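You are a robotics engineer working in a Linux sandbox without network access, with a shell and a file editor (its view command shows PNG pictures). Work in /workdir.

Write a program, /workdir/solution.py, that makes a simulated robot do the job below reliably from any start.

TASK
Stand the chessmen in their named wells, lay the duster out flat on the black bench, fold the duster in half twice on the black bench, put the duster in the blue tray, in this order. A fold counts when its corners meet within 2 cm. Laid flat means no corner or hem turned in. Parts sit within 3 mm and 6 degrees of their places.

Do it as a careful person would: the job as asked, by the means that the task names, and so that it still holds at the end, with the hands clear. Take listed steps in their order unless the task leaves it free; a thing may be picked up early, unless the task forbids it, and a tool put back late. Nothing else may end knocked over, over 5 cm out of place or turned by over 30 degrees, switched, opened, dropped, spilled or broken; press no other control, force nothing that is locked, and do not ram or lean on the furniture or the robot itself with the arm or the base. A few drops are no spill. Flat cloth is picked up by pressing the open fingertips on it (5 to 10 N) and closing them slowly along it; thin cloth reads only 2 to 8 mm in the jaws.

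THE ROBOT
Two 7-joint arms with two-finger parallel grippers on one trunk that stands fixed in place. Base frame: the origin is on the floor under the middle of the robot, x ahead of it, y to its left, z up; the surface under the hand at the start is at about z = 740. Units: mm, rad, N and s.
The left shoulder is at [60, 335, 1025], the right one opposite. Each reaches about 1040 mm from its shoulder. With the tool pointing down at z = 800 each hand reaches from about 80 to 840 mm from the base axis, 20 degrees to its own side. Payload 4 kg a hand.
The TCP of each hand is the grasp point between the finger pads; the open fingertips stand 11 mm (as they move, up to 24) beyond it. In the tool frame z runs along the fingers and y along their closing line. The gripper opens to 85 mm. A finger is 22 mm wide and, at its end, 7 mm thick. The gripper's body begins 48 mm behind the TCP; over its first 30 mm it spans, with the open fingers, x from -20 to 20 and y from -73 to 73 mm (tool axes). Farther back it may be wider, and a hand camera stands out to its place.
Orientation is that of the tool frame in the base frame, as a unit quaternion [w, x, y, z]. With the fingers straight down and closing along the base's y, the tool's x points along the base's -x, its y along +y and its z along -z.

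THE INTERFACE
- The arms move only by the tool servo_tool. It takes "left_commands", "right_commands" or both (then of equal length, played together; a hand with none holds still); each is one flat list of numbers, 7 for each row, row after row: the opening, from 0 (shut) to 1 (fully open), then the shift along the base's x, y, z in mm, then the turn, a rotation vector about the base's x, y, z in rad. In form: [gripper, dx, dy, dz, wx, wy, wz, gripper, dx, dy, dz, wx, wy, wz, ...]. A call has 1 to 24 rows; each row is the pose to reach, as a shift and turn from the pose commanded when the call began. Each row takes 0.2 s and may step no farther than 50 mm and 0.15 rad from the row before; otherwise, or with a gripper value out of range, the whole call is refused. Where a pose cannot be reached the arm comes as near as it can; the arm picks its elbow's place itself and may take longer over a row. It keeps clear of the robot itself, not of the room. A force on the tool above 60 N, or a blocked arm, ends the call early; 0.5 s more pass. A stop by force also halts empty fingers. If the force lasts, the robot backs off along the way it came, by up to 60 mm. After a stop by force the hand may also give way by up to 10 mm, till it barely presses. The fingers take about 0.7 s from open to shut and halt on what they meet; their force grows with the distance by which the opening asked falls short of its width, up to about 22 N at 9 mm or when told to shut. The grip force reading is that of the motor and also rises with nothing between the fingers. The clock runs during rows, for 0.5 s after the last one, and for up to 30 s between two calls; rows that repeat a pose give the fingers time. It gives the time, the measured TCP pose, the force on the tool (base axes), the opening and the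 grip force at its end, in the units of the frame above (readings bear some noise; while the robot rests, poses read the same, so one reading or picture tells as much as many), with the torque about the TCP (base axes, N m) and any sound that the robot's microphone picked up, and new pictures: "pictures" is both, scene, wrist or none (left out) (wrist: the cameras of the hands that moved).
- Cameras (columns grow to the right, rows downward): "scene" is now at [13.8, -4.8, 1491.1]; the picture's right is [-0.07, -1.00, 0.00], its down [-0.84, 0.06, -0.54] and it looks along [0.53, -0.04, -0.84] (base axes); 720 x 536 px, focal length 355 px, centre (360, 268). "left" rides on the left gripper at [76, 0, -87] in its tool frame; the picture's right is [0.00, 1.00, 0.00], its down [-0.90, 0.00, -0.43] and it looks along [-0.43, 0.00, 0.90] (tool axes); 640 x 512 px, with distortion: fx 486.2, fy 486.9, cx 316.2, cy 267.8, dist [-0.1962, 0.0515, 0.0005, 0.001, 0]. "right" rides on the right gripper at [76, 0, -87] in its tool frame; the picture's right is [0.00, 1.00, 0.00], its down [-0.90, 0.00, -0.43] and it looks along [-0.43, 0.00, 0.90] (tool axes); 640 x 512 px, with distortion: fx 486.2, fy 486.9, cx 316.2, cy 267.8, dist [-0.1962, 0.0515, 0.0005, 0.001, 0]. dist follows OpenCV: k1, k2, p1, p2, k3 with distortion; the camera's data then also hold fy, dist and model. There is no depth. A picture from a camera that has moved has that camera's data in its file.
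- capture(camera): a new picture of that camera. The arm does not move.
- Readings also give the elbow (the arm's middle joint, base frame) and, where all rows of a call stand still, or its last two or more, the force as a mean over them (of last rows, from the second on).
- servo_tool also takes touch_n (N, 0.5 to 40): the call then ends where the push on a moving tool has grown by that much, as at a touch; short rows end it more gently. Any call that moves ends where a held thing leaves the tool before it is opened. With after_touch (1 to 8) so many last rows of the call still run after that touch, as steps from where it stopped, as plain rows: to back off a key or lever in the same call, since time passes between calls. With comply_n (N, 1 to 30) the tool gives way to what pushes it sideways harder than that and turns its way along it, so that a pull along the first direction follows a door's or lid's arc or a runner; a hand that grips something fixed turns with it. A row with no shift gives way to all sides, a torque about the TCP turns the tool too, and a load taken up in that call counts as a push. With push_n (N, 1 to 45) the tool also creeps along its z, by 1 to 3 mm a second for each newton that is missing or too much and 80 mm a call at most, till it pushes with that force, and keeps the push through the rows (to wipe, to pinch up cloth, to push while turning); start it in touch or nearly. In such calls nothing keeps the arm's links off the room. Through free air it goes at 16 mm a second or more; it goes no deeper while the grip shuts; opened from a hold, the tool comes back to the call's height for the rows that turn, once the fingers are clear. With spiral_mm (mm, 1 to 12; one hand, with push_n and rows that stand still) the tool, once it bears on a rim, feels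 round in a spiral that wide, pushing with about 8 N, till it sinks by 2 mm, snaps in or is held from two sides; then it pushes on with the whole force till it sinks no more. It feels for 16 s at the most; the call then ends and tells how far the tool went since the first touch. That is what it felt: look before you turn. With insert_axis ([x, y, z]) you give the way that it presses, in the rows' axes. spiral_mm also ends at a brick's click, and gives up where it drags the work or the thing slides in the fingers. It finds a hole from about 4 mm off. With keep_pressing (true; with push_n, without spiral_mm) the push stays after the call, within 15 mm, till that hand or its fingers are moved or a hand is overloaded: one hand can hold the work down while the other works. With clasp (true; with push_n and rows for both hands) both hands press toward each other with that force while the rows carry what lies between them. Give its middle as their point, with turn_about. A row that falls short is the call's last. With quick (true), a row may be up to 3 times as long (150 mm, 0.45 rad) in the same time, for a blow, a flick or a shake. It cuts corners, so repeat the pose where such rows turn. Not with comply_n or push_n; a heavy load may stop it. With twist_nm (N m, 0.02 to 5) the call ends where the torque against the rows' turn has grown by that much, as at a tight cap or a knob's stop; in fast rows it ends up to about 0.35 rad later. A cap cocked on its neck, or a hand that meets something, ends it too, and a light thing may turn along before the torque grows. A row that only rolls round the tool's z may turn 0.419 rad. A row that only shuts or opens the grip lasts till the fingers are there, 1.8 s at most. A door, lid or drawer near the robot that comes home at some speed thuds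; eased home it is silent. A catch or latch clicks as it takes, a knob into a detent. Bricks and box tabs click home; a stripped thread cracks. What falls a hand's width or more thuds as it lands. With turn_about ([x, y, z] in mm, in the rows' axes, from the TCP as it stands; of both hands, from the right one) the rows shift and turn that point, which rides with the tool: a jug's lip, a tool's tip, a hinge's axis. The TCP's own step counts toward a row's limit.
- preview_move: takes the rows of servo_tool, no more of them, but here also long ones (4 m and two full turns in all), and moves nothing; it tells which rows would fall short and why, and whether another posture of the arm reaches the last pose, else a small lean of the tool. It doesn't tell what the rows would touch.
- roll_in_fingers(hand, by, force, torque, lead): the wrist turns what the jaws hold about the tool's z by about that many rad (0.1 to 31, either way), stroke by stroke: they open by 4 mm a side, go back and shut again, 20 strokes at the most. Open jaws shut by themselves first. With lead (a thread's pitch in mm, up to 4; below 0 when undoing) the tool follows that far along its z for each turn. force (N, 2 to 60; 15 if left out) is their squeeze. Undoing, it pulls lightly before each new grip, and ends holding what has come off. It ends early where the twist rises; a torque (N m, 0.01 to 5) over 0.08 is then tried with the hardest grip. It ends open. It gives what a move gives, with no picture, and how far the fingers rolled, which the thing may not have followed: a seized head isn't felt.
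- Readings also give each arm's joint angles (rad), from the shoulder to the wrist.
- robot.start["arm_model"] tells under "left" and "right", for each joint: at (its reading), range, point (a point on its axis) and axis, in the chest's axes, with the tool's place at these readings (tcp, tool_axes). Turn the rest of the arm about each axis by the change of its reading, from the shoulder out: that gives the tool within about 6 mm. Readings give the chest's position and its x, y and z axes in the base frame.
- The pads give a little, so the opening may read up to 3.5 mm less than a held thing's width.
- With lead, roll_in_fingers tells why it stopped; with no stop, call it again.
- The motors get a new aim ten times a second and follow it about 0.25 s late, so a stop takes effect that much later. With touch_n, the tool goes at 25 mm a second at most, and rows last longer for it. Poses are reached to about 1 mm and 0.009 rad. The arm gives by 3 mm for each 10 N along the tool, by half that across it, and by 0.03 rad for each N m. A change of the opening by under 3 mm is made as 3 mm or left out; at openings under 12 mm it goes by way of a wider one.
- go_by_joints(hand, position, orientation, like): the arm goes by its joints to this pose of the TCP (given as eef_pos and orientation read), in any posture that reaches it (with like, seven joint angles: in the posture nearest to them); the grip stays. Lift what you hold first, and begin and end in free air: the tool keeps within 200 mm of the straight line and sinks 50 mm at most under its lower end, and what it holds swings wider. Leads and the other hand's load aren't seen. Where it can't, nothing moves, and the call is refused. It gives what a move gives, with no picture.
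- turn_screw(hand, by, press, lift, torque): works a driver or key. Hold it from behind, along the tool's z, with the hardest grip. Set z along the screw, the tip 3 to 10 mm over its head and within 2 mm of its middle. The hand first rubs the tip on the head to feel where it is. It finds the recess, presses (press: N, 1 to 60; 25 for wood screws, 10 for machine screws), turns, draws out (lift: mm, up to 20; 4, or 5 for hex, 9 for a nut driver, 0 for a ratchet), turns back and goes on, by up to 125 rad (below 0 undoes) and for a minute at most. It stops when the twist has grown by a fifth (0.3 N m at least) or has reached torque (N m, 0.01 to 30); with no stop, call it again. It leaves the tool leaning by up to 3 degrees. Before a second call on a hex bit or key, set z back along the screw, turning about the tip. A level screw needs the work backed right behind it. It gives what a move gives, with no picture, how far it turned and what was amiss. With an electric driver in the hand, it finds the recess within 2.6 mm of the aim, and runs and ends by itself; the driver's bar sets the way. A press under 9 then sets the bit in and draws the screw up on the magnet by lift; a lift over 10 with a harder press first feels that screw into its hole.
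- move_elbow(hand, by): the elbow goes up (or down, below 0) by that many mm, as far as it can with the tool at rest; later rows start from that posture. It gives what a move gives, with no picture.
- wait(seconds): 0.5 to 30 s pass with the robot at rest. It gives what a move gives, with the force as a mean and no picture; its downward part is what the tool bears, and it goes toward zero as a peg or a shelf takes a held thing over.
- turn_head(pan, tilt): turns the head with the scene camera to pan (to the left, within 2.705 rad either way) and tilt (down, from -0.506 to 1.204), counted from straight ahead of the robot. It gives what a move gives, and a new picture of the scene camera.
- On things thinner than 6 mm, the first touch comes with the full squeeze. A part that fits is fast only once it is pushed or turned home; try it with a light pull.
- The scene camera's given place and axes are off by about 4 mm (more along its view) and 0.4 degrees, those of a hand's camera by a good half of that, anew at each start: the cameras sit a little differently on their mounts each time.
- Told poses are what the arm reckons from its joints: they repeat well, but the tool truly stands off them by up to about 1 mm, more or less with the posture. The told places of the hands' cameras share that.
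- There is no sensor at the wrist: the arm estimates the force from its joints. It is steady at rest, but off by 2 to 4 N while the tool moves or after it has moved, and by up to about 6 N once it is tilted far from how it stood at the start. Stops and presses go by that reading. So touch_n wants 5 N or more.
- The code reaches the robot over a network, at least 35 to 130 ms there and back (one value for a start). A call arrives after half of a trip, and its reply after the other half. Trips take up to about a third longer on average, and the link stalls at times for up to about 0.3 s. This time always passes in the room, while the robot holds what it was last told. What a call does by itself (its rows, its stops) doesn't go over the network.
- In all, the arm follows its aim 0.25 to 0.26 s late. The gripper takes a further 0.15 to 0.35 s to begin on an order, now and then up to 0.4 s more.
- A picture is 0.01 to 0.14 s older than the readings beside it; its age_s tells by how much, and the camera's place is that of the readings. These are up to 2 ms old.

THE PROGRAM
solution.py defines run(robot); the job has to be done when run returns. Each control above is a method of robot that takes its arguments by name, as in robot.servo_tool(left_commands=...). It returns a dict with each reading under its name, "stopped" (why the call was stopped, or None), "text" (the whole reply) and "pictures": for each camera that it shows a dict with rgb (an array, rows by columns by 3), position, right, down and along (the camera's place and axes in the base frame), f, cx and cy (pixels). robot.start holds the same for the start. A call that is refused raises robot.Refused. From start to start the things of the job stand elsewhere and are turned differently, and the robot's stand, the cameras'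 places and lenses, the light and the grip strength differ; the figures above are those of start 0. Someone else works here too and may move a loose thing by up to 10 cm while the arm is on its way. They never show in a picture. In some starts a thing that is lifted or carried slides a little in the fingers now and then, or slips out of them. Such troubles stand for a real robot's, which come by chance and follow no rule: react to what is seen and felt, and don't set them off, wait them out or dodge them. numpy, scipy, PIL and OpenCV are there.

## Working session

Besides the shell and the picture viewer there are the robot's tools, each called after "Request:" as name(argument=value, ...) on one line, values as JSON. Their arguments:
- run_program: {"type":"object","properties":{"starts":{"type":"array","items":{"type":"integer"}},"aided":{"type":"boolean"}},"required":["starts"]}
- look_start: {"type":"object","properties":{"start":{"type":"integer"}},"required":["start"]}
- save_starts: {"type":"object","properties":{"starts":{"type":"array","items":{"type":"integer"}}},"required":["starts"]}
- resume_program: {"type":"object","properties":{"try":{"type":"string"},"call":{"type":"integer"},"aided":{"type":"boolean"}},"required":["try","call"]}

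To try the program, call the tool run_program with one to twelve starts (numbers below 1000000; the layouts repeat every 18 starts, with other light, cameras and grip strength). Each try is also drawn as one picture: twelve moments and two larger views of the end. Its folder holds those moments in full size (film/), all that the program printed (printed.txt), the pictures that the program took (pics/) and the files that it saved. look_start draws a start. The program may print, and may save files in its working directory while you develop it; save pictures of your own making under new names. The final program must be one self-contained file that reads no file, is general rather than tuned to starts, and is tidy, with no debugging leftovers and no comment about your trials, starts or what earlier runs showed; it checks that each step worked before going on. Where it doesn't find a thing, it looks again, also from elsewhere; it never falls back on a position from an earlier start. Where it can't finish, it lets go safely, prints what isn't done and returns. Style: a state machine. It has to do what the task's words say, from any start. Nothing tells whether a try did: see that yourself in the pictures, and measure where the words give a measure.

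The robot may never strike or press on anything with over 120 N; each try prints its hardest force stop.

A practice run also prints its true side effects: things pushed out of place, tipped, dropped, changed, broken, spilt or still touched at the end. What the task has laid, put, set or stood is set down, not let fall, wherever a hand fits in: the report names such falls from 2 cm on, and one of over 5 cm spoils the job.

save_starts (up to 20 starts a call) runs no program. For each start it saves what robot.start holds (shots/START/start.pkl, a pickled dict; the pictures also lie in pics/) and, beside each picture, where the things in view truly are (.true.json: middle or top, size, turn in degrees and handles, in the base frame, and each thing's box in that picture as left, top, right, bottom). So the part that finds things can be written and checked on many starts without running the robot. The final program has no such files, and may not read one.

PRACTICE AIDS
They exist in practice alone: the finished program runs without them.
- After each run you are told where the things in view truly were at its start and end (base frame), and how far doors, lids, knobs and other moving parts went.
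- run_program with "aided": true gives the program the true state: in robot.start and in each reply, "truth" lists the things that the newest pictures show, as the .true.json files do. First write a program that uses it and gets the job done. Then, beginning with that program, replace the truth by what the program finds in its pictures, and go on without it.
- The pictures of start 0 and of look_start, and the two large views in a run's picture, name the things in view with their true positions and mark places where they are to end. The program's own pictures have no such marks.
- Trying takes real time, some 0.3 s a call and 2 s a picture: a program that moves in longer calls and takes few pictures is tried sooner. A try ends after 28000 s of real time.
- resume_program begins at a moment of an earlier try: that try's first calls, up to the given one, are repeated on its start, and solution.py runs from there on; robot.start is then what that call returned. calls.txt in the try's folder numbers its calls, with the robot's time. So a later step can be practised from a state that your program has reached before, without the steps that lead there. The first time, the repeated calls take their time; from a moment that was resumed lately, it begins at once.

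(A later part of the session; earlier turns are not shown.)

```bash
cd /workdir && cat src/h_duster.py src/d_colour.py dev/dbg.py dev/e_flat.py dev/x14.py dev/xf.py dev/x7.py dev/build.sh
```

```text
# ---------------------------------------------------------------- the duster's shape

SIDE = 290.0
CLOTH_Z = BENCH_Z + 1.0


def fit_line(points):
    """A point on the best line, its direction (first point to last) and the points' scatter."""
    middle = points.mean(0)
    direction = np.linalg.svd(points - middle, full_matrices=False)[2][0]
    direction *= np.sign(direction @ (points[-1] - points[0])) or 1
    return middle, direction, np.std((points - middle) @ left_of(direction))


def crossing(a, along_a, b, along_b):
    slant = left_of(along_a) @ along_b
    return b + along_b * (left_of(along_a) @ (a - b)) / (slant if abs(slant) > 0.05 else 0.05)


class Spot:
    """A place on the duster's outline: a corner or a piece of hem, unless `doubt` is high."""

    def __init__(self, index, place, hems, marks, scales):
        self.index, self.place, self.hems, self.marks = index, place, hems, np.array(marks)
        self.inward = unit(left_of(hems[1] - hems[0]))
        self.is_tip = hems[0] @ hems[1] > -0.9
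        self.doubt = float(np.sum(np.log1p((self.marks / scales) ** 2)) + self.is_tip * 10 * max(abs(marks[0]) - 0.3, 0))


def weave(view, yellow):
    """The cloth's fine texture, free of shading and of even contrast."""
    inside = ndimage.binary_erosion(yellow).astype(np.float32)
    shade = np.log(view.rgb[..., :2].mean(2, dtype=np.float32) + 10) * inside

    def smoothed(sigma):
        return cv2.GaussianBlur(shade, (0, 0), sigma) / (cv2.GaussianBlur(inside, (0, 0), sigma) + 1e-4)

    texture = (smoothed(0.8) - smoothed(2.8)) * inside
    return texture / np.sqrt(cv2.GaussianBlur(texture ** 2, (0, 0), 3.5) + 1e-5)


class Shape:
    """The duster on the bench, from several views: its outline and its height everywhere."""

    def __init__(self, views, hidden, around):
        masks = [yellow_mask(view) for view in views]
        found = blobs(masks[0], 1500)
        if not found:
            raise Setback('the duster is not to be seen')
        places = np.concatenate([view.on_plane(np.argwhere(mask)[::20, ::-1], CLOTH_Z)[:, :2]
                                 for view, mask in zip(views, masks)])
        places = places[np.abs(places - around).max(1) < 330]
        self.plan = plan = Plan(np.round(places.min(0)) - 25, np.round(places.max(0)) + 25, 1.0)
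        layers = [np.dstack([weave(view, mask), signed_distance(mask | covered | ~view.valid),
                             view.valid & ~covered]).astype(np.float32)
                  for view, mask, covered in zip(views, masks, hidden)]
        levels = np.cumsum(np.linspace(1.2, 2.6, 42)) - 5.2
        matches, inside = [], np.zeros(plan.shape, bool)
        for level in levels:
            texture, distance, known = np.moveaxis([plan.of(view, layer, CLOTH_Z + level)
                                                    for view, layer in zip(views, layers)], 3, 0)
            count = known.sum(0)
            solid = (distance.max(0) <= 0) & (count > 1.5)
            match = solid * (texture.sum(0) ** 2 - (texture ** 2).sum(0)) / np.maximum(count * (count - 1), 6)
            weight = cv2.GaussianBlur(solid.astype(np.float32), (0, 0), 3.5) + 0.15
            match = (cv2.GaussianBlur(match, (0, 0), 3.5) + 0.4 * cv2.GaussianBlur(match, (0, 0), 9)) / weight
            matches.append(np.where(distance.max(0) < 1.5, match, -1))
            inside |= solid & (level > -1)
        found = blobs(inside, 2000)
        if not found:
            raise Setback('the duster is not to be seen')
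        self.mask = np.zeros(plan.shape, bool)
        self.mask[found[0][:, 1], found[0][:, 0]] = True
        self.mask = ndimage.binary_fill_holes(self.mask)
        self.whole = not (grow(self.mask, 3) & (sum(plan.of(v, layer[..., 2]) for v, layer in zip(views, layers)) < 1.5)).any()
        self.area, self.centre = float(self.mask.sum()), plan.places(found[0].mean(0))
        self.outline = self._outline()
        self.height = self._height(np.array(matches), levels)

    def _height(self, matches, levels):
        """The best matching level in each cell, counted from where the cloth lies lowest."""
        best = np.clip(matches.argmax(0), 1, len(levels) - 2)
        before, top, after = (np.take_along_axis(matches, best[None] + k, 0)[0] for k in (-1, 0, 1))
        between = np.clip(0.5 * (before - after) / np.minimum(before + after - 2 * top, -1e-6), -0.5, 0.5)
        height = cv2.medianBlur(np.interp(best + between, np.arange(len(levels)), levels).astype(np.float32), 5)
        core = ndimage.binary_erosion(self.mask, iterations=3)
        height = height[tuple(ndimage.distance_transform_edt(~core, return_distances=False, return_indices=True))]
        low = height[core & (height < 2.0)]
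        self.floor = float(np.percentile(low, 35)) if len(low) > 1500 else 0.0
        return height - self.floor

    def _outline(self):
        """The outline, counter-clockwise, a point to the millimetre."""
        contours, _ = cv2.findContours(self.mask.astype(np.uint8), cv2.RETR_EXTERNAL, cv2.CHAIN_APPROX_NONE)
        points = ndimage.gaussian_filter1d(self.plan.places(max(contours, key=len)[:, 0]), 1.0, 0, mode='wrap')
        if cv2.contourArea(points.astype(np.float32), True) < 0:
            points = points[::-1]
        loop = np.concatenate([points, points[:1]])
        marks = np.append(0, np.cumsum(np.linalg.norm(np.diff(loop, axis=0), axis=1)))
        return np.stack([np.interp(np.arange(0, marks[-1] - 0.5), marks, c) for c in loop.T], 1)

    def stretch(self, first, last):
        return self.outline[np.arange(first, last) % len(self.outline)]

    def covers(self, points):
        return self.plan.value(self.mask, points) > 0.5

    def height_at(self, points):
        return self.plan.value(self.height, points)

    def corners(self):
        """The corners of the four-sided figure that fits the outline, counter-clockwise."""
        corners = cv2.boxPoints(cv2.minAreaRect(self.outline.astype(np.float32))).astype(float)
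        if cv2.contourArea(corners.astype(np.float32), True) < 0:
            corners = corners[::-1]
        for reach in (30, 14, 8):
            lines = []
            for a, b in zip(corners, np.roll(corners, -1, 0)):
                along = unit(b - a)
                run, off = (self.outline - a) @ along / np.linalg.norm(b - a), (self.outline - a) @ left_of(along)
                near = (np.abs(run - 0.5) < 0.42) & (np.abs(off) < reach)
                lines.append(fit_line(self.outline[near])[:2] if near.sum() > 30 else (a, along))
            corners = np.array([crossing(*lines[k - 1], *lines[k]) for k in range(4)])
        return corners

    def tips(self):
        before = self.outline - np.roll(self.outline, 14, 0)
        after = np.roll(self.outline, -14, 0) - self.outline
        bend = wrap(np.arctan2(*after.T[::-1]) - np.arctan2(*before.T[::-1]))
        peaks = (bend == ndimage.maximum_filter1d(bend, 25, mode='wrap')) & (bend > 0.6)
        return sorted((self._tip(k) for k in np.flatnonzero(peaks)), key=lambda tip: tip.doubt)

    def _tip(self, k):
        sides = self.stretch(k - 30, k - 3)[::-1], self.stretch(k + 4, k + 31)
        (a, along_a, scatter_a), (b, along_b, scatter_b) = map(fit_line, sides)
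        angle = np.arccos(np.clip(along_a @ along_b, -1, 1))
        rounding = np.linalg.norm(self.stretch(k - 4, k + 5) - crossing(a, along_a, b, along_b), axis=1).min()
        steps = Plan((4, 4), (36, 36), 2).points.reshape(-1, 2)
        heights = self.height_at(self.outline[k] + steps[steps.sum(1) < 52] @ [along_a, along_b])
        marks = [angle - np.pi / 2, max(rounding - 1.5, 0), max(scatter_a, scatter_b),
                 max(np.median(heights), 0), np.subtract(*np.percentile(heights, [90, 10]))]
        return Spot(k, self.outline[k], (along_a, along_b), marks, [0.22, 1.6, 0.6, 2.5, 4.0])

    def hems(self):
        """Spots along the outline where it runs straight."""
        spots = []
        for k in range(0, len(self.outline), 12):
            _, along, scatter = fit_line(self.stretch(k - 30, k + 31))
            steps = Plan((-26, 4), (27, 28), 2).points.reshape(-1, 2)
            heights = self.height_at(self.outline[k] + steps @ [along, left_of(along)])
            marks = [scatter, max(np.median(heights), 0), np.subtract(*np.percentile(heights, [90, 10]))]
            if scatter < 1.6:
                spots.append(Spot(k, self.outline[k], (-along, along), marks, [0.6, 1.5, 3.0]))
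        return sorted(spots, key=lambda spot: spot.doubt)

    def break_between(self, a, b):
        """How far the outline between two spots is from being one smooth hem on the bench."""
        count, breaks = len(self.outline), []
        for first, last in ((a.index, b.index), (b.index, a.index)):
            last += count * (last < first)
            if 60 < last - first < SIDE + 20:
                points = self.stretch(first + 4, last - 3)[::10]
                turns = np.abs(wrap(np.diff(np.arctan2(*np.diff(points, axis=0).T[::-1]))))
                breaks.append(np.sort(turns)[-2:].sum() / 0.8 + np.median(self.height_at(points)) / 8)
        return min(breaks + [3.0])

    def crest(self):
        """The highest fold: its place, its height and the bearing that it runs in."""
        smooth = cv2.GaussianBlur(self.height * self.mask, (0, 0), 7)
        peak = np.array(np.unravel_index(smooth.argmax(), smooth.shape))
        place, yaws = self.plan.places(peak[::-1]), np.arange(12) * np.pi / 12
        sides = np.array([self.plan.value(smooth, place + 28 * side * heading(yaws + np.pi / 2).T) for side in (1, -1)])
        return place, float(smooth.max()), yaws[(sides.sum(0) + sides.max(0)).argmin()]

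def channels(view):
    return cv2.GaussianBlur(view.rgb.astype(np.float32), (0, 0), 0.6).transpose(2, 0, 1)


def cleaned(mask, smallest):
    """The mask without specks and pinholes of fewer pixels than `smallest`."""
    for _ in range(2):
        _, labels, stats, _ = cv2.connectedComponentsWithStats(mask.astype(np.uint8))
        mask = ~(mask & (stats[:, cv2.CC_STAT_AREA] >= smallest)[labels])
    return mask


def red_mask(view):
    r, g, b = channels(view)
    excess = r - np.maximum(g, b)
    core = cleaned((excess > 0.42 * r) & (excess > 20) & (g - b < 0.2 * excess), 6)
    plateau = cv2.dilate(np.where(core, excess, 0), np.ones((5, 5)))
    glint = (np.minimum(g, b) > 75) & (excess > 0.12 * r + 8) & (g - b < 0.45 * excess)
    grown = core | glint | ((plateau > 0) & (excess > 0.5 * plateau))
    mask = ndimage.binary_propagation(core, mask=grown & (ndimage.distance_transform_edt(~core) < 9))
    return cleaned(mask & (glint | (excess > 0.45 * plateau)), 25) & view.valid


def yellow_mask(view):
    r, g, b = channels(view)
    excess = g - b
    core = cleaned((excess > 0.42 * g) & (excess > 18) & (g > 0.68 * r), 25)
    plateau = cv2.dilate(excess, np.ones((5, 5)))
    faint = (excess > 0.2 * g + 3) & (g > 0.62 * r) & (excess > 0.5 * plateau)
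    near = ndimage.distance_transform_edt(~core) < 14
    mask = ndimage.binary_propagation(core, mask=core | (faint & near))
    mask &= (excess > 0.5 * plateau) | ndimage.binary_erosion(ndimage.binary_fill_holes(mask), iterations=3)
    holes = ndimage.binary_fill_holes(mask)
    return (mask | holes & ~grow(cleaned(holes & (excess < 0.1 * g), 150), 2)) & view.valid


def blue_mask(view):
    r, g, b = channels(view)
    return cleaned((b - r > 0.35 * b) & (b - r > 25), 25) & view.valid


def paleness(view):
    """Log brightness of the weakest colour: high on the stand and the leaflet."""
    return np.log(channels(view).min(0) + 10)


def signed_distance(mask):
    """Pixels to the mask's outline, negative inside."""
    def distance(m):
        return cv2.distanceTransform(m.astype(np.uint8), cv2.DIST_L2, cv2.DIST_MASK_PRECISE)
    field = np.where(mask, 0.5 - distance(mask), distance(~mask) - 0.5)
    return cv2.GaussianBlur(field.astype(np.float32), (0, 0), 1.0)


def grow(mask, radius):
    size = 2 * int(radius) + 1
    disc = cv2.getStructuringElement(cv2.MORPH_ELLIPSE, (size, size))
    return cv2.dilate(mask.astype(np.uint8), disc) > 0


def blobs(mask, smallest=1):
    """The mask's connected parts as arrays of pixels, the largest first."""
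    count, labels, stats, _ = cv2.connectedComponentsWithStats(mask.astype(np.uint8))
    order = sorted(range(1, count), key=lambda k: -stats[k, cv2.CC_STAT_AREA])
    return [np.argwhere(labels == k)[:, ::-1] for k in order
            if stats[k, cv2.CC_STAT_AREA] >= smallest]


def silhouette(view, parts):
    """The pixels covered by convex parts, each given by its vertices."""
    mask = np.zeros(view.valid.shape, np.uint8)
    for part in parts:
        pixels = np.clip(view.project(part), -4000, 4000)
        cv2.fillConvexPoly(mask, cv2.convexHull(np.round(pixels * 8).astype(np.int32)), 1, shift=3)
    return mask > 0


class Plan:
    """A square grid over part of the bench; rows run along x, columns along y."""

    def __init__(self, low, high, cell):
        self.low, self.cell = np.array(low, float), cell
        axes = [np.arange(a, b, cell) for a, b in zip(low, high)]
        self.points = np.stack(np.meshgrid(*axes, indexing='ij'), -1)
        self.shape = self.points.shape[:2]

    def of(self, view, image, z=BENCH_Z):
        return view.sample(image, at_height(self.points, z))

    def pixels(self, xy):
        return ((np.asarray(xy, float)[..., :2] - self.low) / self.cell)[..., ::-1]

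    def places(self, pixels):
        return self.low + self.cell * np.asarray(pixels, float)[..., ::-1]

    def value(self, image, xy):
        return pick(image, self.pixels(xy))


# ---- DEV ONLY
import time as _time, json as _json
_T0=_time.time()
def log(*a):
    print(*[np.round(v,1).tolist() if isinstance(v,np.ndarray) else (round(float(v),2) if isinstance(v,(float,np.floating)) else v) for v in a],flush=True)
def brief(arm,tag=''):
    r=arm.body.readings; log(tag,'t',r['t'],arm.name[0],arm.position,'F',arm.reading('contact_force'),'o',arm.opening,'g',arm.reading('grip_force'),(r['stopped'] or '')[:40],'rt',round(_time.time()-_T0))
def truth(body,name='duster',cam='scene'):
    if cam: body.look(cam)
    out=[t for t in body.readings.get('truth',[]) if t['name']==name]
    if name=='duster':
        if not out: return None
        t=out[0]; log('duster',np.array(t['own_corners']).astype(int).tolist(),'open',t['lies_open'],'top',t['top_z'],'t',body.readings['t'],'rt',round(_time.time()-_T0)); return np.array(t['own_corners'],float)
    return out
def loadpic(path):
    path=path[:-4] if path.endswith('.png') else path
    d=_json.load(open(path+'.json')); d['rgb']=cv2.imread(path+'.png')[:,:,::-1].copy(); return d
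def crop(path,size=90,out=450):
    v=View(loadpic(path)); bl=blobs(yellow_mask(v))
    if not bl: return cv2.resize(v.rgb,(out,out))
    c=((bl[0].min(0)+bl[0].max(0))/2).astype(int); size=max(size,int(np.ptp(bl[0],axis=0).max()/2+10))
    im=cv2.copyMakeBorder(v.rgb,500,500,500,500,cv2.BORDER_CONSTANT)[c[1]+500-size:c[1]+500+size,c[0]+500-size:c[0]+500+size]
    im=cv2.resize(im,(out,out),interpolation=cv2.INTER_CUBIC); p=path.split('/'); cv2.putText(im,p[-3][-7:]+' '+p[-1][:5],(3,14),0,.5,(0,255,0),1); return im
def sheet(ims,cols=4,out='pics/m.png'):
    ims=list(ims)
    while len(ims)%cols: ims.append(ims[0]*0)
    cv2.imwrite(out,np.vstack([np.hstack(ims[i:i+cols]) for i in range(0,len(ims),cols)])[:,:,::-1])
import pickle as _pickle
_LOG=[]; _N=[0]
def flog(*a):
    if not _LOG: _LOG.append(open('log.txt','w'))
    print(*[np.round(v,1).tolist() if isinstance(v,np.ndarray) else (round(float(v),2) if isinstance(v,(float,np.floating)) else v) for v in a],file=_LOG[0],flush=True)
def true_duster(body):
    t=[t for t in body.readings.get('truth') or [] if t['name']=='duster']
    return t[0] if t else None
_TR=[]
def trace(body,control,arguments):
    if not _TR: _TR.append(open('trace.txt','w')); _TR.append(0)
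    _TR[1]+=1; r=body.readings; f=lambda k,n=0:' '.join(f'{v:.{n}f}' for v in np.atleast_1d(r.get(k,0)))
    print(_TR[1],f"{r['t']:.1f}",control[:7],*[f'{k}={v}' for k,v in arguments.items() if 'comm' not in k and np.isscalar(v)],*[f"|{a[0]} {f(a+'_eef_pos',1)} F {f(a+'_contact_force',1)} o {f(a+'_opening',1)} q {f(a+'_joint angles',1)}" for a in ('left','right')],(r.get('stopped') or '')[:70],file=_TR[0],flush=True)
def draw_shape(shape,views,C=None,marks=(),half=220):
    p=Plan(shape.centre-half,shape.centre+half+.5,1.); H=shape.plan.value(shape.height,p.points); M=shape.covers(p.points)
    v=views[0]; im=v.sample(v.rgb,at_height(p.points,CLOTH_Z+ndimage.gaussian_filter(H,3)*M)).astype(np.uint8)
    col=cv2.applyColorMap(np.clip(np.sqrt((np.maximum(H,-1)+1)/45)*255,0,255).astype(np.uint8),cv2.COLORMAP_TURBO)[...,::-1]*M[...,None]
    out=[]
    for k,im in enumerate((im,col)):
        im=im[::-1,::-1].astype(np.uint8).copy(); Q=lambda q:tuple(int(v) for v in np.array(im.shape[1::-1])-1-np.round(p.pixels(q)))
        if C is not None:
            for c in C: cv2.circle(im,Q(c),5,(0,255,0) if c[2]<745 else (255,255,255),1)
        if k:
            for t in shape.tips()[:6]: cv2.putText(im,f'{t.doubt:.0f}',Q(t.place-14*t.inward-[5,-5]),0,.55,(255,255,255),2)
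        else: cv2.putText(im,f'c {shape.centre[0]:.0f},{shape.centre[1]:.0f} a{shape.area/SIDE**2:.2f}',(4,2*half-6),0,.5,(255,255,255),1)
        out.append(im[:2*half,:2*half])
    return np.vstack(out)
def dump(job,views,hidden,centre):
    t=true_duster(job.body); C=np.array(t['own_corners']) if t else None; s=job.shape
    flog('scan',_N[0],'area',s.area/SIDE**2,'floor',s.floor,'true',t and t['lies_open'],C,'t',job.body.readings['t'],'rt',_time.time()-_T0)
    for tip in s.tips()[:6]: flog('   tip',tip.place,tip.doubt,np.round(tip.marks,2).tolist(),'true' if C is not None and np.linalg.norm(C-at_height(tip.place,741),axis=1).min()<7 else '')
    cv2.imwrite(f'scan{_N[0]:02d}.png',draw_shape(s,views,C)[:,:,::-1])
    _pickle.dump(dict(centre=centre,truth=t,views=[dict(jpg=cv2.imencode('.jpg',v.rgb,[1,97])[1],valid=np.packbits(v.valid),hidden=np.packbits(h),f=v.f,centre=v.centre,position=v.position,axes=v.axes) for v,h in zip(views,hidden)]),open(f'scan{_N[0]:02d}.pkl','wb')); _N[0]+=1
def load_scan(path):
    d=_pickle.load(open(path,'rb')); views=[]; hidden=[]
    for q in d['views']:
        v=View.__new__(View); v.rgb=cv2.imdecode(q['jpg'],1); sh=v.rgb.shape[:2]; un=lambda a:np.unpackbits(a)[:sh[0]*sh[1]].reshape(sh)>0
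        v.valid=un(q['valid']); v.f,v.centre,v.position,v.axes=q['f'],q['centre'],q['position'],q['axes']; views.append(v); hidden.append(un(q['hidden']))
    return views,hidden,d['centre'],d['truth']
class Both(Cloth,Chess): pass
def run(robot):
    job=Both(robot); b=job.body; L,R=b.arms
    job.survey(); job.calibrate(); job.park(L); job.find_tray(); job.park(R); job.choose_lane()
    c=job.spot_duster(); hist=[]; N=8
    for it in range(N+1):
      try:
        s=job.scan(c)
        if not s.whole or np.linalg.norm(s.centre-c)>110: s=job.scan((s.outline.min(0)+s.outline.max(0))/2)
        t=true_duster(b); hist.append(f"{t['lies_open']:.2f}" if t else '?'); flog('CALL',_TR[1])
        if (t and t['lies_open']>=.97) or it==N: break
        t0=_time.process_time(); job.note=''; job.spread(); hist.append('['+job.note+']')
        c=job.lane.centre
      except Setback as e:
        hist.append('[ERR'+job.note+']'); flog('ERR',e)
        try:
            for a in b.arms:
                if a.grip<5 and a.opening>.9: a.shift((790-a.position[2])*UP) if a.position[2]>800 else None
            for a in b.arms: a.set_grip(60); a.shift(max(900-a.position[2],10)*UP); a.straighten()
            job.park(); c=job.spot_duster()
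        except Setback as e: hist.append('ERR2'); flog('ERR2',e); break
    print(*hist,round(_time.time()-_T0))
class Both(Cloth,Chess): pass
def setup14(robot):
    job=Both(robot); b=job.body; L,R=b.arms
    b.mount_errors={'left':np.array([2.33,-2.77,1.62,*np.radians([.07,.17,.07])]),'right':np.array([1.4,-3,-1.8,*np.radians([.02,-.09,.01])])}
    job.tray=Tray(441.1,-330,0); job.stand=Stand(528.5,270.6,np.radians(329.54)); job.choose_lane()
    return job,b,L,R
SHOTS=[]
def shot(b,arm,txt=''):
    v=b.look(arm.name); c=v.project(arm.position+20*arm.frame[:,2]).astype(int)
    im=cv2.copyMakeBorder(v.rgb,200,200,200,200,0)[c[1]+200-150:c[1]+200+90,c[0]+200-150:c[0]+200+150].copy()
    cv2.putText(im,f'{txt} o{arm.opening:.1f} z{arm.position[2]:.1f} F{arm.reading("contact_force")[2]:.0f}',(3,14),0,.45,(255,0,0),1); SHOTS.append(im)
def trial(job,arm,xy,yaw,opening,force,steps,anchor=(0,0),film=True):
    b=job.body; h=Hold(arm,np.array(xy,float),heading(yaw),opening,anchor); arm.grip=opening
    arm.move(h.pose(60)); job.glide({arm:[h.pose(5)]},14); job.press([h],force)
    if film: shot(b,arm,'press')
    last=opening
    for group in steps:
        b.servo({arm:[[o/85,*h.anchor*(last-o)/2,0,0,0,0] for o in group]},push_n=force); last=arm.grip=group[-1]
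        if film: shot(b,arm,str(last))
    arm.shift(20*UP,step=7); o=arm.opening
    if film: shot(b,arm,'up')
    arm.shift(-16*UP,step=7); job.press([h],5)
    b.servo({arm:[[o_/85,*-h.anchor*o_/2,0,0,0,0] for o_ in np.linspace(14,opening+2,3)]},push_n=5); arm.grip=opening+2
    arm.shift(30*UP,step=15)
    if film: shot(b,arm,'after')
    return o
FILM=[]
def scene(job,txt=''):
    v=job.body.look('scene'); t=true_duster(job.body)
    c=v.project([500,-60,800]).astype(int); im=cv2.resize(cv2.copyMakeBorder(v.rgb,200,200,200,200,0)[c[1]+200-100:c[1]+200+100,c[0]+200-130:c[0]+200+130],None,fx=1.5,fy=1.5,interpolation=cv2.INTER_CUBIC)
    cv2.putText(im,txt,(3,14),0,.5,(0,255,0),1); FILM.append(im)
    if t: log(txt,np.array(t['own_corners']).astype(int).tolist(),t['lies_open'],t['top_z'])
def fold_pose(hold,xy,rise,travel,lean):
    axis=at_height(left_of(travel),0)
    frame=turn(lean*axis)@tool_frame(hold.yaw+hold.turn)
    tip=at_height(xy,BENCH_Z+rise)
    return tip-24*frame[:,2],frame
def fold_lay(job,holds,middle,travel,end,lean=0.6,ell=125):
    """middle: centre of holds now; end: distance along travel where the crease ends"""
    prof=[(0,60,0),(0,ell+25,0),(end-200,ell+25,0),(end-165,ell-10,.1),(end-90,ell-62,.5),(end-30,28,.9),(end,8,1)]
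    for k,part in enumerate((prof[:3],prof[3:5],prof[5:])):
        job.glide({h.arm:[fold_pose(h,h.place+a*travel,r,travel,lean*f) for a,r,f in part] for h in holds},20)
        scene(job,f'lay{k}')
    for h in holds: h.arm.grip=16
    job.body.servo({h.arm:[[16/85,0,0,0,0,0,0]]*2 for h in holds})
    job.glide({h.arm:[(h.arm.position+at_height(28*travel,4),h.arm.frame),(h.arm.position+at_height(45*travel,40),h.arm.frame),(h.arm.position+at_height(45*travel,140),tool_frame(h.yaw+h.turn))] for h in holds},14)
def wide_pinch(job,holds,force=7):
    b=job.body
    job.hover(holds)
    job.glide({h.arm:[h.pose(35)] for h in holds}); job.glide({h.arm:[h.pose(8)] for h in holds},9); job.press(holds,force)
    rows={h.arm:[[o/85,0,0,0,0,0,0] for o in [*np.linspace(h.opening,14,int(h.opening/9))[1:],0]] for h in holds}
    for h in holds: h.arm.grip=0
    b.servo(rows,push_n=force)
    b.servo({h.arm:[[0,0,0,r,0,0,0] for r in (5,10,15)] for h in holds})
    for h in holds: shot(b,h.arm,'pinched'); log('wide',h.arm.opening)
def wide_unpinch(job,holds,force=5):
    b=job.body; job.press(holds,force)
    b.servo({h.arm:[[o/85,0,0,0,0,0,0] for o in np.linspace(14,h.opening,int(h.opening/12))] for h in holds},push_n=force)
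    for h in holds: h.arm.grip=h.opening
    b.servo({h.arm:[[h.opening/85,0,0,r,0,0,0] for r in (10,25,60,100,140)] for h in holds})
class Both(Cloth,Chess): pass
def setup7(robot):
    job=Both(robot); b=job.body; L,R=b.arms
    b.mount_errors={'left':np.array([.636,-1.315,-2.752,2.779e-3,2.963e-3,2.425e-3]),'right':np.array([-1.057,.814,-4.104,-4.065e-3,1.471e-3,-1e-3])}
    job.tray=Tray(489.2,-431.2,0); job.stand=Stand(551.8,364.05,3.5688)
    return job,b,L,R
def touch(job,arm,xy,yaw,opening,force,keep=False,swing=(0,0,0)):
    f=turn(swing)@tool_frame(yaw); p=at_height(xy,BENCH_Z)-fingertip_reach(opening)*f[:,2]
    arm.grip=opening; arm.move((p+70*UP,f)); arm.move((p+5*UP,f),step=25)
    job.body.servo({arm:[[opening/85,0,0,0,0,0,0]]*8},push_n=force,**(dict(keep_pressing=True) if keep else {}))
def wipe(job,arm,a,b,yaw,opening=0,force=4,step=10):
    touch(job,arm,a,yaw,opening,force); d=np.subtract(b,a); n=min(int(np.ceil(np.linalg.norm(d)/step)),24)
    job.body.servo({arm:[[opening/85,*(d*(k+1)/n),0,0,0,0] for k in range(n)]},push_n=force)
    arm.shift(70*UP,step=25)
def prev(arm,pos,f):
    r=arm.body.robot.preview_move(**{arm.name+'_commands':[arm.grip/85,*map(float,pos-arm.position),*map(float,rotvec_of(f@arm.frame.T))]})
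    return r
#!/bin/bash
# build.sh [experiment.py ...] : concatenates the sources into solution.py
cd /workdir
cat src/*.py dev/dbg.py > dev/lib.py
if [ -n "$1" ]; then cat dev/lib.py "$@" > solution.py; else cat src/*.py > solution.py; fi
python3 -m py_compile solution.py
```

```bash
cd /workdir && cat src/k_chessjob.py src/g_hand.py
```

```text
# ---------------------------------------------------------------- the job

CAMERA_IN_TOOL = np.array([76.0, 0.0, -87.0])
PAD_HALF_LENGTH = 19.0
LEANS = np.radians([0, 10, -10, 20, -20, 30, -30])


def surface_points(man):
    """Points about 6 mm apart that enclose a chessman."""
    ring = heading(np.arange(10) * np.pi / 5).T
    levels = np.append(np.arange(0, man.kind.height, 6.0), man.kind.height)
    points = []
    for z in levels:
        near = man.kind.points[np.abs(man.kind.points[:, 2] - z) < 4]
        radius = np.hypot(near[:, 0], near[:, 1]).max() if len(near) else 10.0
        points.append(at_height(radius * ring, z))
    return man.place(np.concatenate(points))


def grasp_pose(kind, foot, yaw, lean):
    """The hand's pose for holding a standing chessman by its head."""
    frame = tool_frame(yaw, lean)
    pad_middle = foot + (kind.tip_height + PAD_HALF_LENGTH) * UP
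    return pad_middle - (fingertip_reach(kind.width) - PAD_HALF_LENGTH) * frame[:, 2], frame


class Workplace:
    """What is known about the bench, and safe ways over it."""

    def __init__(self, robot):
        self.body = Body(robot)
        self.left, self.right = self.body.arms
        self.stand = self.leaflet = self.tray = None
        self.loose = []    # chessmen on the bench
        self.seated = {}   # chessmen by well
        self.spots = []    # red things not yet looked at closely

    def seated_man(self, well):
        man = self.seated[well]
        return Man(man.kind, self.stand.place(WELLS[well], WELL_FLOOR), turn_z(self.stand.yaw) @ man.frame)

    @property
    def men(self):
        return self.loose + [self.seated_man(well) for well in self.seated]

    def obstacles(self, but=None):
        """Points on everything that the hands must keep clear of."""
        points = [surface_points(man) for man in self.men if man is not but]
        for spot in self.spots:
            points += [surface_points(Man(KINDS['KING'], at_height(spot, BENCH_Z), np.eye(3)))]
        if self.stand:
            points.append(self.stand.place(Plan(-Stand.half, Stand.half + 1, 10).points.reshape(-1, 2)))
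        if self.leaflet:
            points.append(self.leaflet.points)
        if self.tray:
            points.append(self.tray.place(edge_model(Tray.half, 0)[0][::2]))
        return np.concatenate(points) if points else np.zeros((0, 3))

    def travel(self, arm, goal, frame, load=None, but=None, step=45.0):
        """Goes up, over and down to a pose, at the lowest height that is clear.

        `load` holds points of what is carried, in the tool frame.
        """
        goal, start, points = np.asarray(goal, float), arm.position, self.obstacles(but)
        outward = unit((start + goal)[:2] / 2 - arm.shoulder[:2])

        def safe(position, row_frame):
            span = arm.posture(position, row_frame)[0]
            if not 250 < span < 728 or hand_clearance(position, row_frame, arm.grip, points) < 14:
                return False
            if load is None:
                return True
            carried = position + load @ row_frame.T
            near = points[np.linalg.norm(points - carried.mean(0), axis=1) < 80]
            return not len(near) or np.linalg.norm(near[:, None] - carried, axis=2).min() > 14

        lowest = min(start[2], goal[2])
        for rise, bow in itertools.product(np.arange(0, 330, 20), (0, 70)):
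            height = lowest + rise
            first, last = at_height(start, max(height, start[2])), at_height(goal, max(height, goal[2]))
            across = [(last, frame)]
            if bow:
                across.insert(0, ((first + last) / 2 + at_height(bow * outward, 0), None))
            if all(safe(*row[1:]) for row in arm.path(across, 25.0, start=first)):
                ends = [(first, None)] if first[2] > start[2] + 1 else []
                return arm.move(*ends, *across, *([(goal, frame)] if last[2] > goal[2] + 1 else []), step=step)
        raise Setback(f'no clear way for the {arm.name} hand')

    def park(self, *arms):
        """Takes the hands out of the head camera's view of the bench."""
        for arm in arms or self.body.arms:
            place = np.array([380.0, 560.0 if arm is self.left else -480.0, 1060.0])
            if np.linalg.norm(arm.position - place) > 20:
                self.travel(arm, place, tool_frame(arm.side * np.pi / 2))

    def look_poses(self, arm, target, distance, slant, yaws, lean=0.0):
        """Hand poses from which its camera sees the target `slant` off the vertical."""
        points, poses = self.obstacles(), []
        for yaw in yaws:
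            frame = tool_frame(yaw, max(slant - 0.42, lean))
            eye = target + distance * at_height(-np.sin(slant) * heading(yaw), np.cos(slant))
            position = eye - frame @ CAMERA_IN_TOOL
            if arm.can_reach(position, frame) and hand_clearance(position, frame, arm.grip, points) > 18:
                poses.append((yaw, position, frame))
        return poses

    def effort(self, arm, position, frame):
        """A measure of how far the wrist must turn for a pose, and of how near its limit it gets."""
        roll = arm.posture(position, frame)[2]
        return abs(roll - arm.roll) + 4 * max(abs(roll - np.pi) - 2.3, 0)


class Chess(Workplace):
    """States that stand the chessmen in their wells. The left hand does this work."""

    def __init__(self, robot):
        super().__init__(robot)
        self.labels = None
        self.man = self.well = self.grasp = self.held = None

    def survey(self):
        """Looks over the bench with the head camera."""
        self.park()
        view = self.body.aim_head((480, 170, BENCH_Z))
        hidden = robot_in(view, self.body)
        stand, strength = search_stand(view, hidden, (250, -350), (850, 700))
        if strength < 0.3:
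            raise Setback('the stand is not to be seen')
        if not self.stand or np.linalg.norm(stand.centre - self.stand.centre) > 25:
            half_turns = np.round((self.stand.yaw - stand.yaw) / np.pi) if self.stand else 0
            self.stand = Stand(*stand.centre, stand.yaw + np.pi * half_turns)
        self.leaflet = find_leaflet(view, hidden | grow(silhouette(view, [stand.solid]), 3)) or self.leaflet
        red = red_mask(view) & ~hidden
        if self.leaflet:
            red &= ~silhouette(view, [self.leaflet.solid]) | ~grow(white_mask(view, hidden), 3)
            red &= ~ndimage.binary_erosion(silhouette(view, [self.leaflet.solid]), iterations=8)
        self.loose = [man for man in self.loose
                      if grow(red, 3)[silhouette(view, man.parts) & ~hidden].mean() > 0.7]
        self.spots = red_spots(view, red & ~self.known_red(view, 4))
        flog('survey',self.stand.pose,'spots',np.array(self.spots),'leaflet',self.leaflet and self.leaflet.solid[:2,:2]) #DBG
        return self.calibrate if self.labels is None else self.identify

    def known_red(self, view, margin):
        return grow(silhouette(view, [part for man in self.men for part in man.parts]), margin)

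    def stand_view(self):
        view = self.body.look('left')
        return PlateView(Stand, view, fingers_in(view, self.left))

    def calibrate(self):
        """Measures the stand and the hand camera's mounting from all round, and reads the labels."""
        arm, stand, views = self.left, self.stand, []
        arm.set_grip(FULL_OPENING)
        self.body.mount_errors.pop('left', None)
        base = bearing(stand.centre - arm.shoulder[:2])
        for roll, distance in ((0.8, 270), (2.35, 240), (3.9, 270), (5.45, 240)):
            yaws = base + roll + np.array([0, 0.3, -0.3, 0.6, -0.6])
            poses = self.look_poses(arm, stand.place((0, 0)), distance, 0.36, yaws)
            if not poses:
                continue
            self.travel(arm, *poses[0][1:])
            seen = self.stand_view()
            guess, _ = search_stand(seen.view, ~seen.clear, stand.centre - 120, stand.centre + 120)
            found = seen.locate(guess, free_height=3)
            flog('calib view',found.pose[:2],np.degrees(found.yaw),found.support) #DBG
            if found.support > 0.6:
                if np.linalg.norm(found.centre - stand.centre) > 12:
                    views = []
                self.stand = stand = found
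                views.append(seen)
        if len(views) < 3:
            raise Setback('the stand could not be measured')
        error, stand, gap = calibrate_camera(views, stand)
        labels, match = read_labels(views, stand)
        flog('calib',np.round(error[:3],2).tolist(),np.degrees(error[3:]).round(2).tolist(),stand.pose[:2],np.degrees(stand.yaw),'gap',gap,labels,match) #DBG
        if gap > 0.8 or match < 0.15:
            raise Setback('the stand could not be read')
        self.body.mount_errors['left'], self.stand, self.labels = error, stand, labels
        return self.identify

    def red_view(self):
        view = self.body.look('left')
        return RedView(view, fingers_in(view, self.left) | yellow_mask(view))

    def identify(self):
        """Looks at a red thing from the side to tell which chessman it is."""
        if not self.spots:
            return self.choose
        arm = self.left
        spot = min(self.spots, key=lambda s: np.linalg.norm(s - arm.position[:2]))
        others = [s for s in self.spots if s is not spot] + [man.position[:2] for man in self.men]

        def crowding(yaw):
            offsets = (np.reshape(others, (-1, 2)) - spot) @ turn_z(yaw)[:2, :2]
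            return np.sum((np.abs(offsets[:, 0]) < 115) * np.maximum(42 - np.abs(offsets[:, 1]), 0))

        poses = self.look_poses(arm, at_height(spot, BENCH_Z + 30), 260, 0.8, np.arange(24) * np.pi / 12)
        for _ in range(3):
            if not poses:
                break
            yaw, position, frame = min(poses, key=lambda p: crowding(p[0]) + 3 * self.effort(arm, *p[1:]))
            poses = [p for p in poses if abs(wrap(p[0] - yaw)) > 0.7]
            self.travel(arm, position, frame)
            self.recognise(self.red_view())
            if not any(s is spot for s in self.spots):
                return self.identify
        self.spots = [s for s in self.spots if s is not spot]
        return self.identify

    def recognise(self, red):
        """Adds the chessmen that this view shows beyond doubt."""
        view = red.view
        known = self.known_red(view, 3)
        for pixels in blobs(red.mask, 300):
            rows = pixels[:, 1], pixels[:, 0]
            place = view.on_plane(pixels.mean(0), BENCH_Z + 25)
            offset = place - view.position
            if (known[rows].mean() > 0.3 or not red.clear[rows].all() or np.linalg.norm(offset) > 380
                    or np.hypot(*offset[:2]) < -0.7 * offset[2]):
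                continue
            fits = standing_men(red, pixels, KINDS.values())
            best, rival = fits[0], next(man for man in fits if man.kind is not fits[0].kind)
            explained = grow(silhouette(view, best.parts), 3)[rows].mean()
            log('  fit',best.kind.name,best.position[:2],np.degrees(best.facing),best.misfit,rival.kind.name,rival.misfit,explained) #DBG
            if best.misfit < 0.45 and rival.misfit > 1.4 * best.misfit and explained > 0.97:
                best.sighting = red
                self.loose.append(best)
                self.spots = [s for s in self.spots if np.linalg.norm(s - best.middle[:2]) > 35]

    def choose(self):
        """Picks the next chessman, in the leaflet's order, with its well and the way to hold it."""
        free = [well for well in range(len(WELLS)) if well not in self.seated]
        if not free:
            return self.inspect
        options = []
        for man, well in itertools.product(self.loose, free):
            rank = list(KINDS).index(man.kind.name)
            if self.labels[well] == man.kind.name and not any(o[0] < rank for o in options):
                plan = self.plan_transfer(man, well)
                if plan:
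                    options.append((rank, plan[0], man, well, plan[1]))
        if not options:
            raise Setback('no chessman that is still wanted can be taken')
        _, cost, self.man, self.well, self.grasp = min(options, key=lambda o: o[:2])
        log('choose',self.man.kind.name,self.man.position[:2],'well',self.well,np.degrees(np.array(self.grasp)),cost) #DBG
        return self.take

    def grasp_cost(self, kind, foot, yaw, lean, opening, points):
        position, frame = grasp_pose(kind, foot, yaw, lean)
        if not all(self.left.can_reach(position + rise * UP, frame) for rise in (0, 110)):
            return np.inf
        gap = hand_clearance(position, frame, opening, points)
        roll = self.left.posture(position, frame)[2]
        return np.inf if gap < 2.5 else 40 / min(gap, 16) + 2 * max(abs(roll - np.pi) - 2.2, 0)

    def plan_transfer(self, man, well):
        """The cheapest (cost, (yaw to take it, lean, yaw to set it)), or None."""
        kind, points = man.kind, self.obstacles(but=man)
        seat = self.stand.place(WELLS[well], WELL_FLOOR)
        offsets = np.arange(2) * np.pi if kind.name == 'KNIGHT' else np.arange(24) * np.pi / 12
        best = (np.inf, None)
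        for lean in LEANS:
            if best[0] < 5 + 12 * abs(lean):
                break
            takes = [self.grasp_cost(kind, man.position, man.facing + o, lean, kind.width + 14, points)
                     for o in offsets]
            sets = [self.grasp_cost(kind, seat, self.stand.yaw + o, lean, kind.width + 9, points)
                    for o in offsets]
            for (a, take), (b, put) in itertools.product(zip(offsets, takes), zip(offsets, sets)):
                if kind.facets and abs(wrap(a - b, 2 * np.pi / kind.facets)) > 0.01:
                    continue
                twist = abs(wrap(man.facing + a - self.stand.yaw - b))
                cost = take + put + 12 * abs(lean) + 0.3 * twist
                if cost < best[0]:
                    best = (cost, (a, lean, b))
        return best if best[1] else None

    def take(self):
        """Closes in on the chessman with a look at each stage, grips it and lifts it."""
        arm, man, (offset, lean, _) = self.left, self.man, self.grasp
        kind = man.kind
        arm.grip = FULL_OPENING
        for rise in (110, kind.height - kind.tip_height + 12):
            position, frame = grasp_pose(kind, man.position, man.facing + offset, lean)
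            if rise > 100:
                self.travel(arm, position + rise * UP, frame)
            else:
                arm.move((position + rise * UP, frame), grip=kind.width + 14)
            red = self.red_view()
            seen = fit_man(man, [red], SLIDING[:3 if kind.facets else 2])
            log('  hover',seen.position[:2],np.degrees(seen.facing),seen.misfit) #DBG
            if seen.misfit > 0.9 or np.linalg.norm(seen.position - man.position) > 5:
                self.loose.remove(man)
                self.spots.append(man.position[:2])
                raise Setback(f'the {kind.name.lower()} is not where it was')
            man.position, man.frame = seen.position, seen.frame
        position, frame = grasp_pose(kind, man.position, man.facing + offset, lean)
        arm.move((position + rise * UP, frame))
        if arm.shift(-rise * UP, step=8, touch_n=9):
            raise Setback('the hand met something on the way down')
        arm.set_grip(kind.width + 3)
        arm.set_grip(0)
        brief(arm,'  gripped') #DBG
        self.loose.remove(man)
        if not -4.5 < arm.opening - kind.width < 3:
            raise Setback(f'the {kind.name.lower()} is not in the fingers')
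        if kind.facets:
            man.frame = turn_z(swing_and_yaw(arm.frame)[1] - offset)
        man = fit_man(man, [self.red_view()], SLIDING[:2])
        self.hold(man)
        log('  standing in grip',self.held.position,man.misfit) #DBG
        arm.shift(30 * UP, step=15)
        return self.carry

    def hold(self, man):
        """Notes a chessman's pose in the tool frame."""
        arm = self.left
        self.held = Man(man.kind, (man.position - arm.position) @ arm.frame, arm.frame.T @ man.frame)

    def in_hand(self):
        arm, held = self.left, self.held
        return Man(held.kind, arm.position + arm.frame @ held.position, arm.frame @ held.frame)

    def check_hold(self, red):
        """Measures how the chessman now sits in the fingers."""
        arm, man = self.left, self.in_hand()
        x, y, z = arm.frame.T
        pivot = arm.position + 8 * z - man.position
        freedom = [[*x, 0, 0, 0], [*y, 0, 0, 0], [*z, 0, 0, 0],
                   [*np.cross(pivot, 0.02 * y), *0.02 * y], [*np.cross(pivot, 0.02 * x), *0.02 * x]]
        seen = fit_man(man, [red], freedom, rounds=4, stiffness=[3, 10, 1, 1, 5])
        log('  in hand',(seen.position-man.position)@arm.frame,np.degrees(rotvec_of(seen.frame@man.frame.T)@arm.frame),seen.misfit,'o',arm.opening) #DBG
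        return seen

    def carry(self):
        """Brings the chessman over its well and lines it up by sight."""
        arm, (_, lean, offset) = self.left, self.grasp
        self.check_hold(self.red_view())
        frame = tool_frame(self.stand.yaw + offset, lean)
        load = surface_points(self.held)
        for gap in (45, 5):
            foot = self.stand.place(WELLS[self.well], STAND_TOP + gap)
            if gap > 10:
                self.travel(arm, foot - frame @ self.held.position, frame, load, step=35)
            else:
                arm.move((foot - frame @ self.held.position, frame), step=20)
            red = self.red_view()
            self.check_hold(red)
            stand = PlateView(Stand, red.view, ~red.clear).fit(self.stand, (4, 2, 1.5))
            log('  stand',stand.pose[:2],np.degrees(stand.yaw),stand.support) #DBG
            if stand.support < 0.5:
                raise Setback('the stand is not where it was')
            self.stand = stand
        return self.seat

    def seat(self):
        """Lowers the chessman into its well, lets go and looks at the result."""
        arm, kind = self.left, self.held.kind
        for _ in range(3):
            miss = self.stand.place(WELLS[self.well], 0) - at_height(self.in_hand().position, 0)
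            log('  miss',np.round(miss,2).tolist()) #DBG
            if np.linalg.norm(miss) < 0.35:
                break
            arm.shift(miss)
        arm.shift((WELL_FLOOR - 4 - self.in_hand().position[2]) * UP, step=3, touch_n=7)
        brief(arm,'  down'); log('  foot',self.in_hand().position,self.stand.place(WELLS[self.well])) #DBG
        if self.in_hand().position[2] > STAND_TOP - 5:
            raise Setback('the chessman did not go into its well')
        arm.set_grip(kind.width + 9)
        self.seated[self.well] = Man(kind, np.zeros(3), np.eye(3))
        self.held = None
        arm.shift((kind.height - kind.tip_height + 50) * UP, step=20)
        seen = fit_man(self.seated_man(self.well), [self.red_view()], SLIDING)
        log('  seated',self.stand.local(seen.position)-WELLS[self.well],np.degrees(wrap(seen.facing-self.stand.yaw)),seen.misfit,'t',self.body.readings['t'],'rt',_time.time()-_T0) #DBG
        return self.choose

    def inspect(self):
        self.park()
        return None


# ---------------------------------------------------------------- the hand's shape

def finger_boxes(opening):
    """Boxes (low and high corner, tool frame) around the pads, fingers and their links."""
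    tip, pad = fingertip_reach(opening), opening / 2
    one_side = [((-11, pad, tip - 38), (11, pad + 7.5, tip)),
                ((-8, pad, tip - 38), (8, pad + 13, tip - 5)),
                ((-18, max(pad - 6, 0), tip - 52), (18, pad + 30, tip - 37)),
                ((-20, max(pad - 20, 0), tip - 68), (20, min(pad + 42, 73), tip - 52)),
                ((-20, 0, -100), (20, 63 + 0.12 * opening, tip - 68))]
    other_side = [((a[0], -b[1], a[2]), (b[0], -a[1], b[2])) for a, b in one_side]
    return np.array(one_side + other_side, float)


WRIST_BOXES = np.array([((-38, -38, -150), (38, 38, -85)), ((-52, -20, -128), (0, 20, -80)),
                        ((30, -24, -128), (100, 24, -76)), ((0, -48, -195), (90, 48, -125)),
                        ((-48, -48, -360), (48, 48, -150))], float)


def hand_boxes(opening):
    return np.concatenate([finger_boxes(opening), WRIST_BOXES])


def hand_clearance(position, frame, opening, points):
    """The least distance from the hand to any of the points."""
    local = (points - position) @ frame
    local = local[(np.abs(local[:, :2]).max(1) < 140) & (local[:, 2] < 65)]
    if len(local) == 0:
        return 40.0
    boxes = hand_boxes(opening)
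    outside = np.maximum(np.maximum(boxes[:, 0] - local[:, None], local[:, None] - boxes[:, 1]), 0)
    return min(float(np.sqrt((outside ** 2).sum(2).min())), 40.0)


def hand_corners(position, frame, boxes):
    return [position + block(*box.T) @ frame.T for box in boxes]


def fingers_in(view, arm):
    """The pixels of a hand's own camera that its fingers cover."""
    parts = hand_corners(arm.position, arm.frame, finger_boxes(max(arm.opening, 0))[[0, 1, 2, 5, 6, 7]])
    return grow(silhouette(view, parts), 8)


def robot_in(view, body):
    """The pixels of the head camera that the arms cover."""
    parts = []
    for arm in body.arms:
        joints = [arm.shoulder - 170 * UP, arm.shoulder, arm.reading('elbow'),
                  arm.position - WRIST_TO_TCP * arm.frame[:, 2]]
        for a, b in zip(joints, joints[1:]):
            parts += [ball(62, a + t * (b - a)) for t in np.linspace(0, 1, 12)]
        parts += hand_corners(arm.position, arm.frame, hand_boxes(arm.opening))
    ahead = [part for part in parts if ((part - view.position) @ view.axes[:, 2]).min() > 10]
    return grow(silhouette(view, ahead), 3)


# ---------------------------------------------------------------- the other things on the bench

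LEAFLET_WIDTH, LEAFLET_DEPTH, LEAFLET_HEIGHT = 420.0, 195.0, 265.0
BENCH_PLAN = Plan((150, -860), (1150, 860), 4.0)


def white_mask(view, hidden):
    """Bright, nearly colourless pixels."""
    colours, pale = channels(view), paleness(view)
    under = view.sample(pale, at_height(BENCH_PLAN.points[40:130, 110:320], BENCH_Z))
    return (pale > np.median(under) + 0.45) & (colours.min(0) > 0.68 * colours.max(0)) & ~hidden


class Leaflet:
    """The tent card at the back of the bench, given by the ends of its front foot."""

    def __init__(self, right_end, left_end):
        along = unit(left_end - right_end)
        spare = max(LEAFLET_WIDTH - np.linalg.norm(left_end - right_end), 0) + 5
        start, back = right_end - spare * along, -left_of(along)
        length = np.linalg.norm(left_end - right_end) + 2 * spare
        u, v = np.meshgrid(np.linspace(0, length, 36), np.linspace(0, LEAFLET_DEPTH, 41))
        rise = LEAFLET_HEIGHT * (1 - np.abs(2 * v / LEAFLET_DEPTH - 1))
        sheet = at_height(start + u[..., None] * along + v[..., None] * back, BENCH_Z + rise)
        self.points = sheet.reshape(-1, 3)
        self.solid = sheet[::20, ::35].reshape(-1, 3)


def find_leaflet(view, hidden):
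    """Finds the straight front foot of the largest white thing."""
    white = cleaned(white_mask(view, hidden), 40)
    face = BENCH_PLAN.of(view, white) > 0.5
    face = cv2.morphologyEx(face.astype(np.uint8), cv2.MORPH_CLOSE, np.ones((5, 5))) > 0
    face[:75] = False
    found = blobs(face, 1500)
    if not found:
        return None
    columns = np.unique(found[0][:, 0])
    foot = BENCH_PLAN.places([(c, found[0][found[0][:, 0] == c, 1].min()) for c in columns])
    lines = [np.abs((foot - a) @ left_of(unit(b - a))) < 5
             for a, b in itertools.combinations(foot[::5], 2) if abs(bearing(b - a) - np.pi / 2) < 0.8]
    if not lines:
        return None
    on_line = foot[max(lines, key=np.sum)]
    return Leaflet(on_line[0], on_line[-1])


def red_spots(view, mask):
    """Rough places of the red things in a mask; a long blob gives one for each end."""
    spots = []
    for pixels in blobs(mask, 12):
        places = view.on_plane(pixels, BENCH_Z + 25)[:, :2]
        area = len(pixels) * (np.linalg.norm(view.on_plane(pixels[0], BENCH_Z) - view.position) / view.f) ** 2
        if area > 250 and 150 < places[:, 0].mean() < 900 and abs(places[:, 1].mean()) < 800:
            spots.append(places.mean(0))
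    return spots
```

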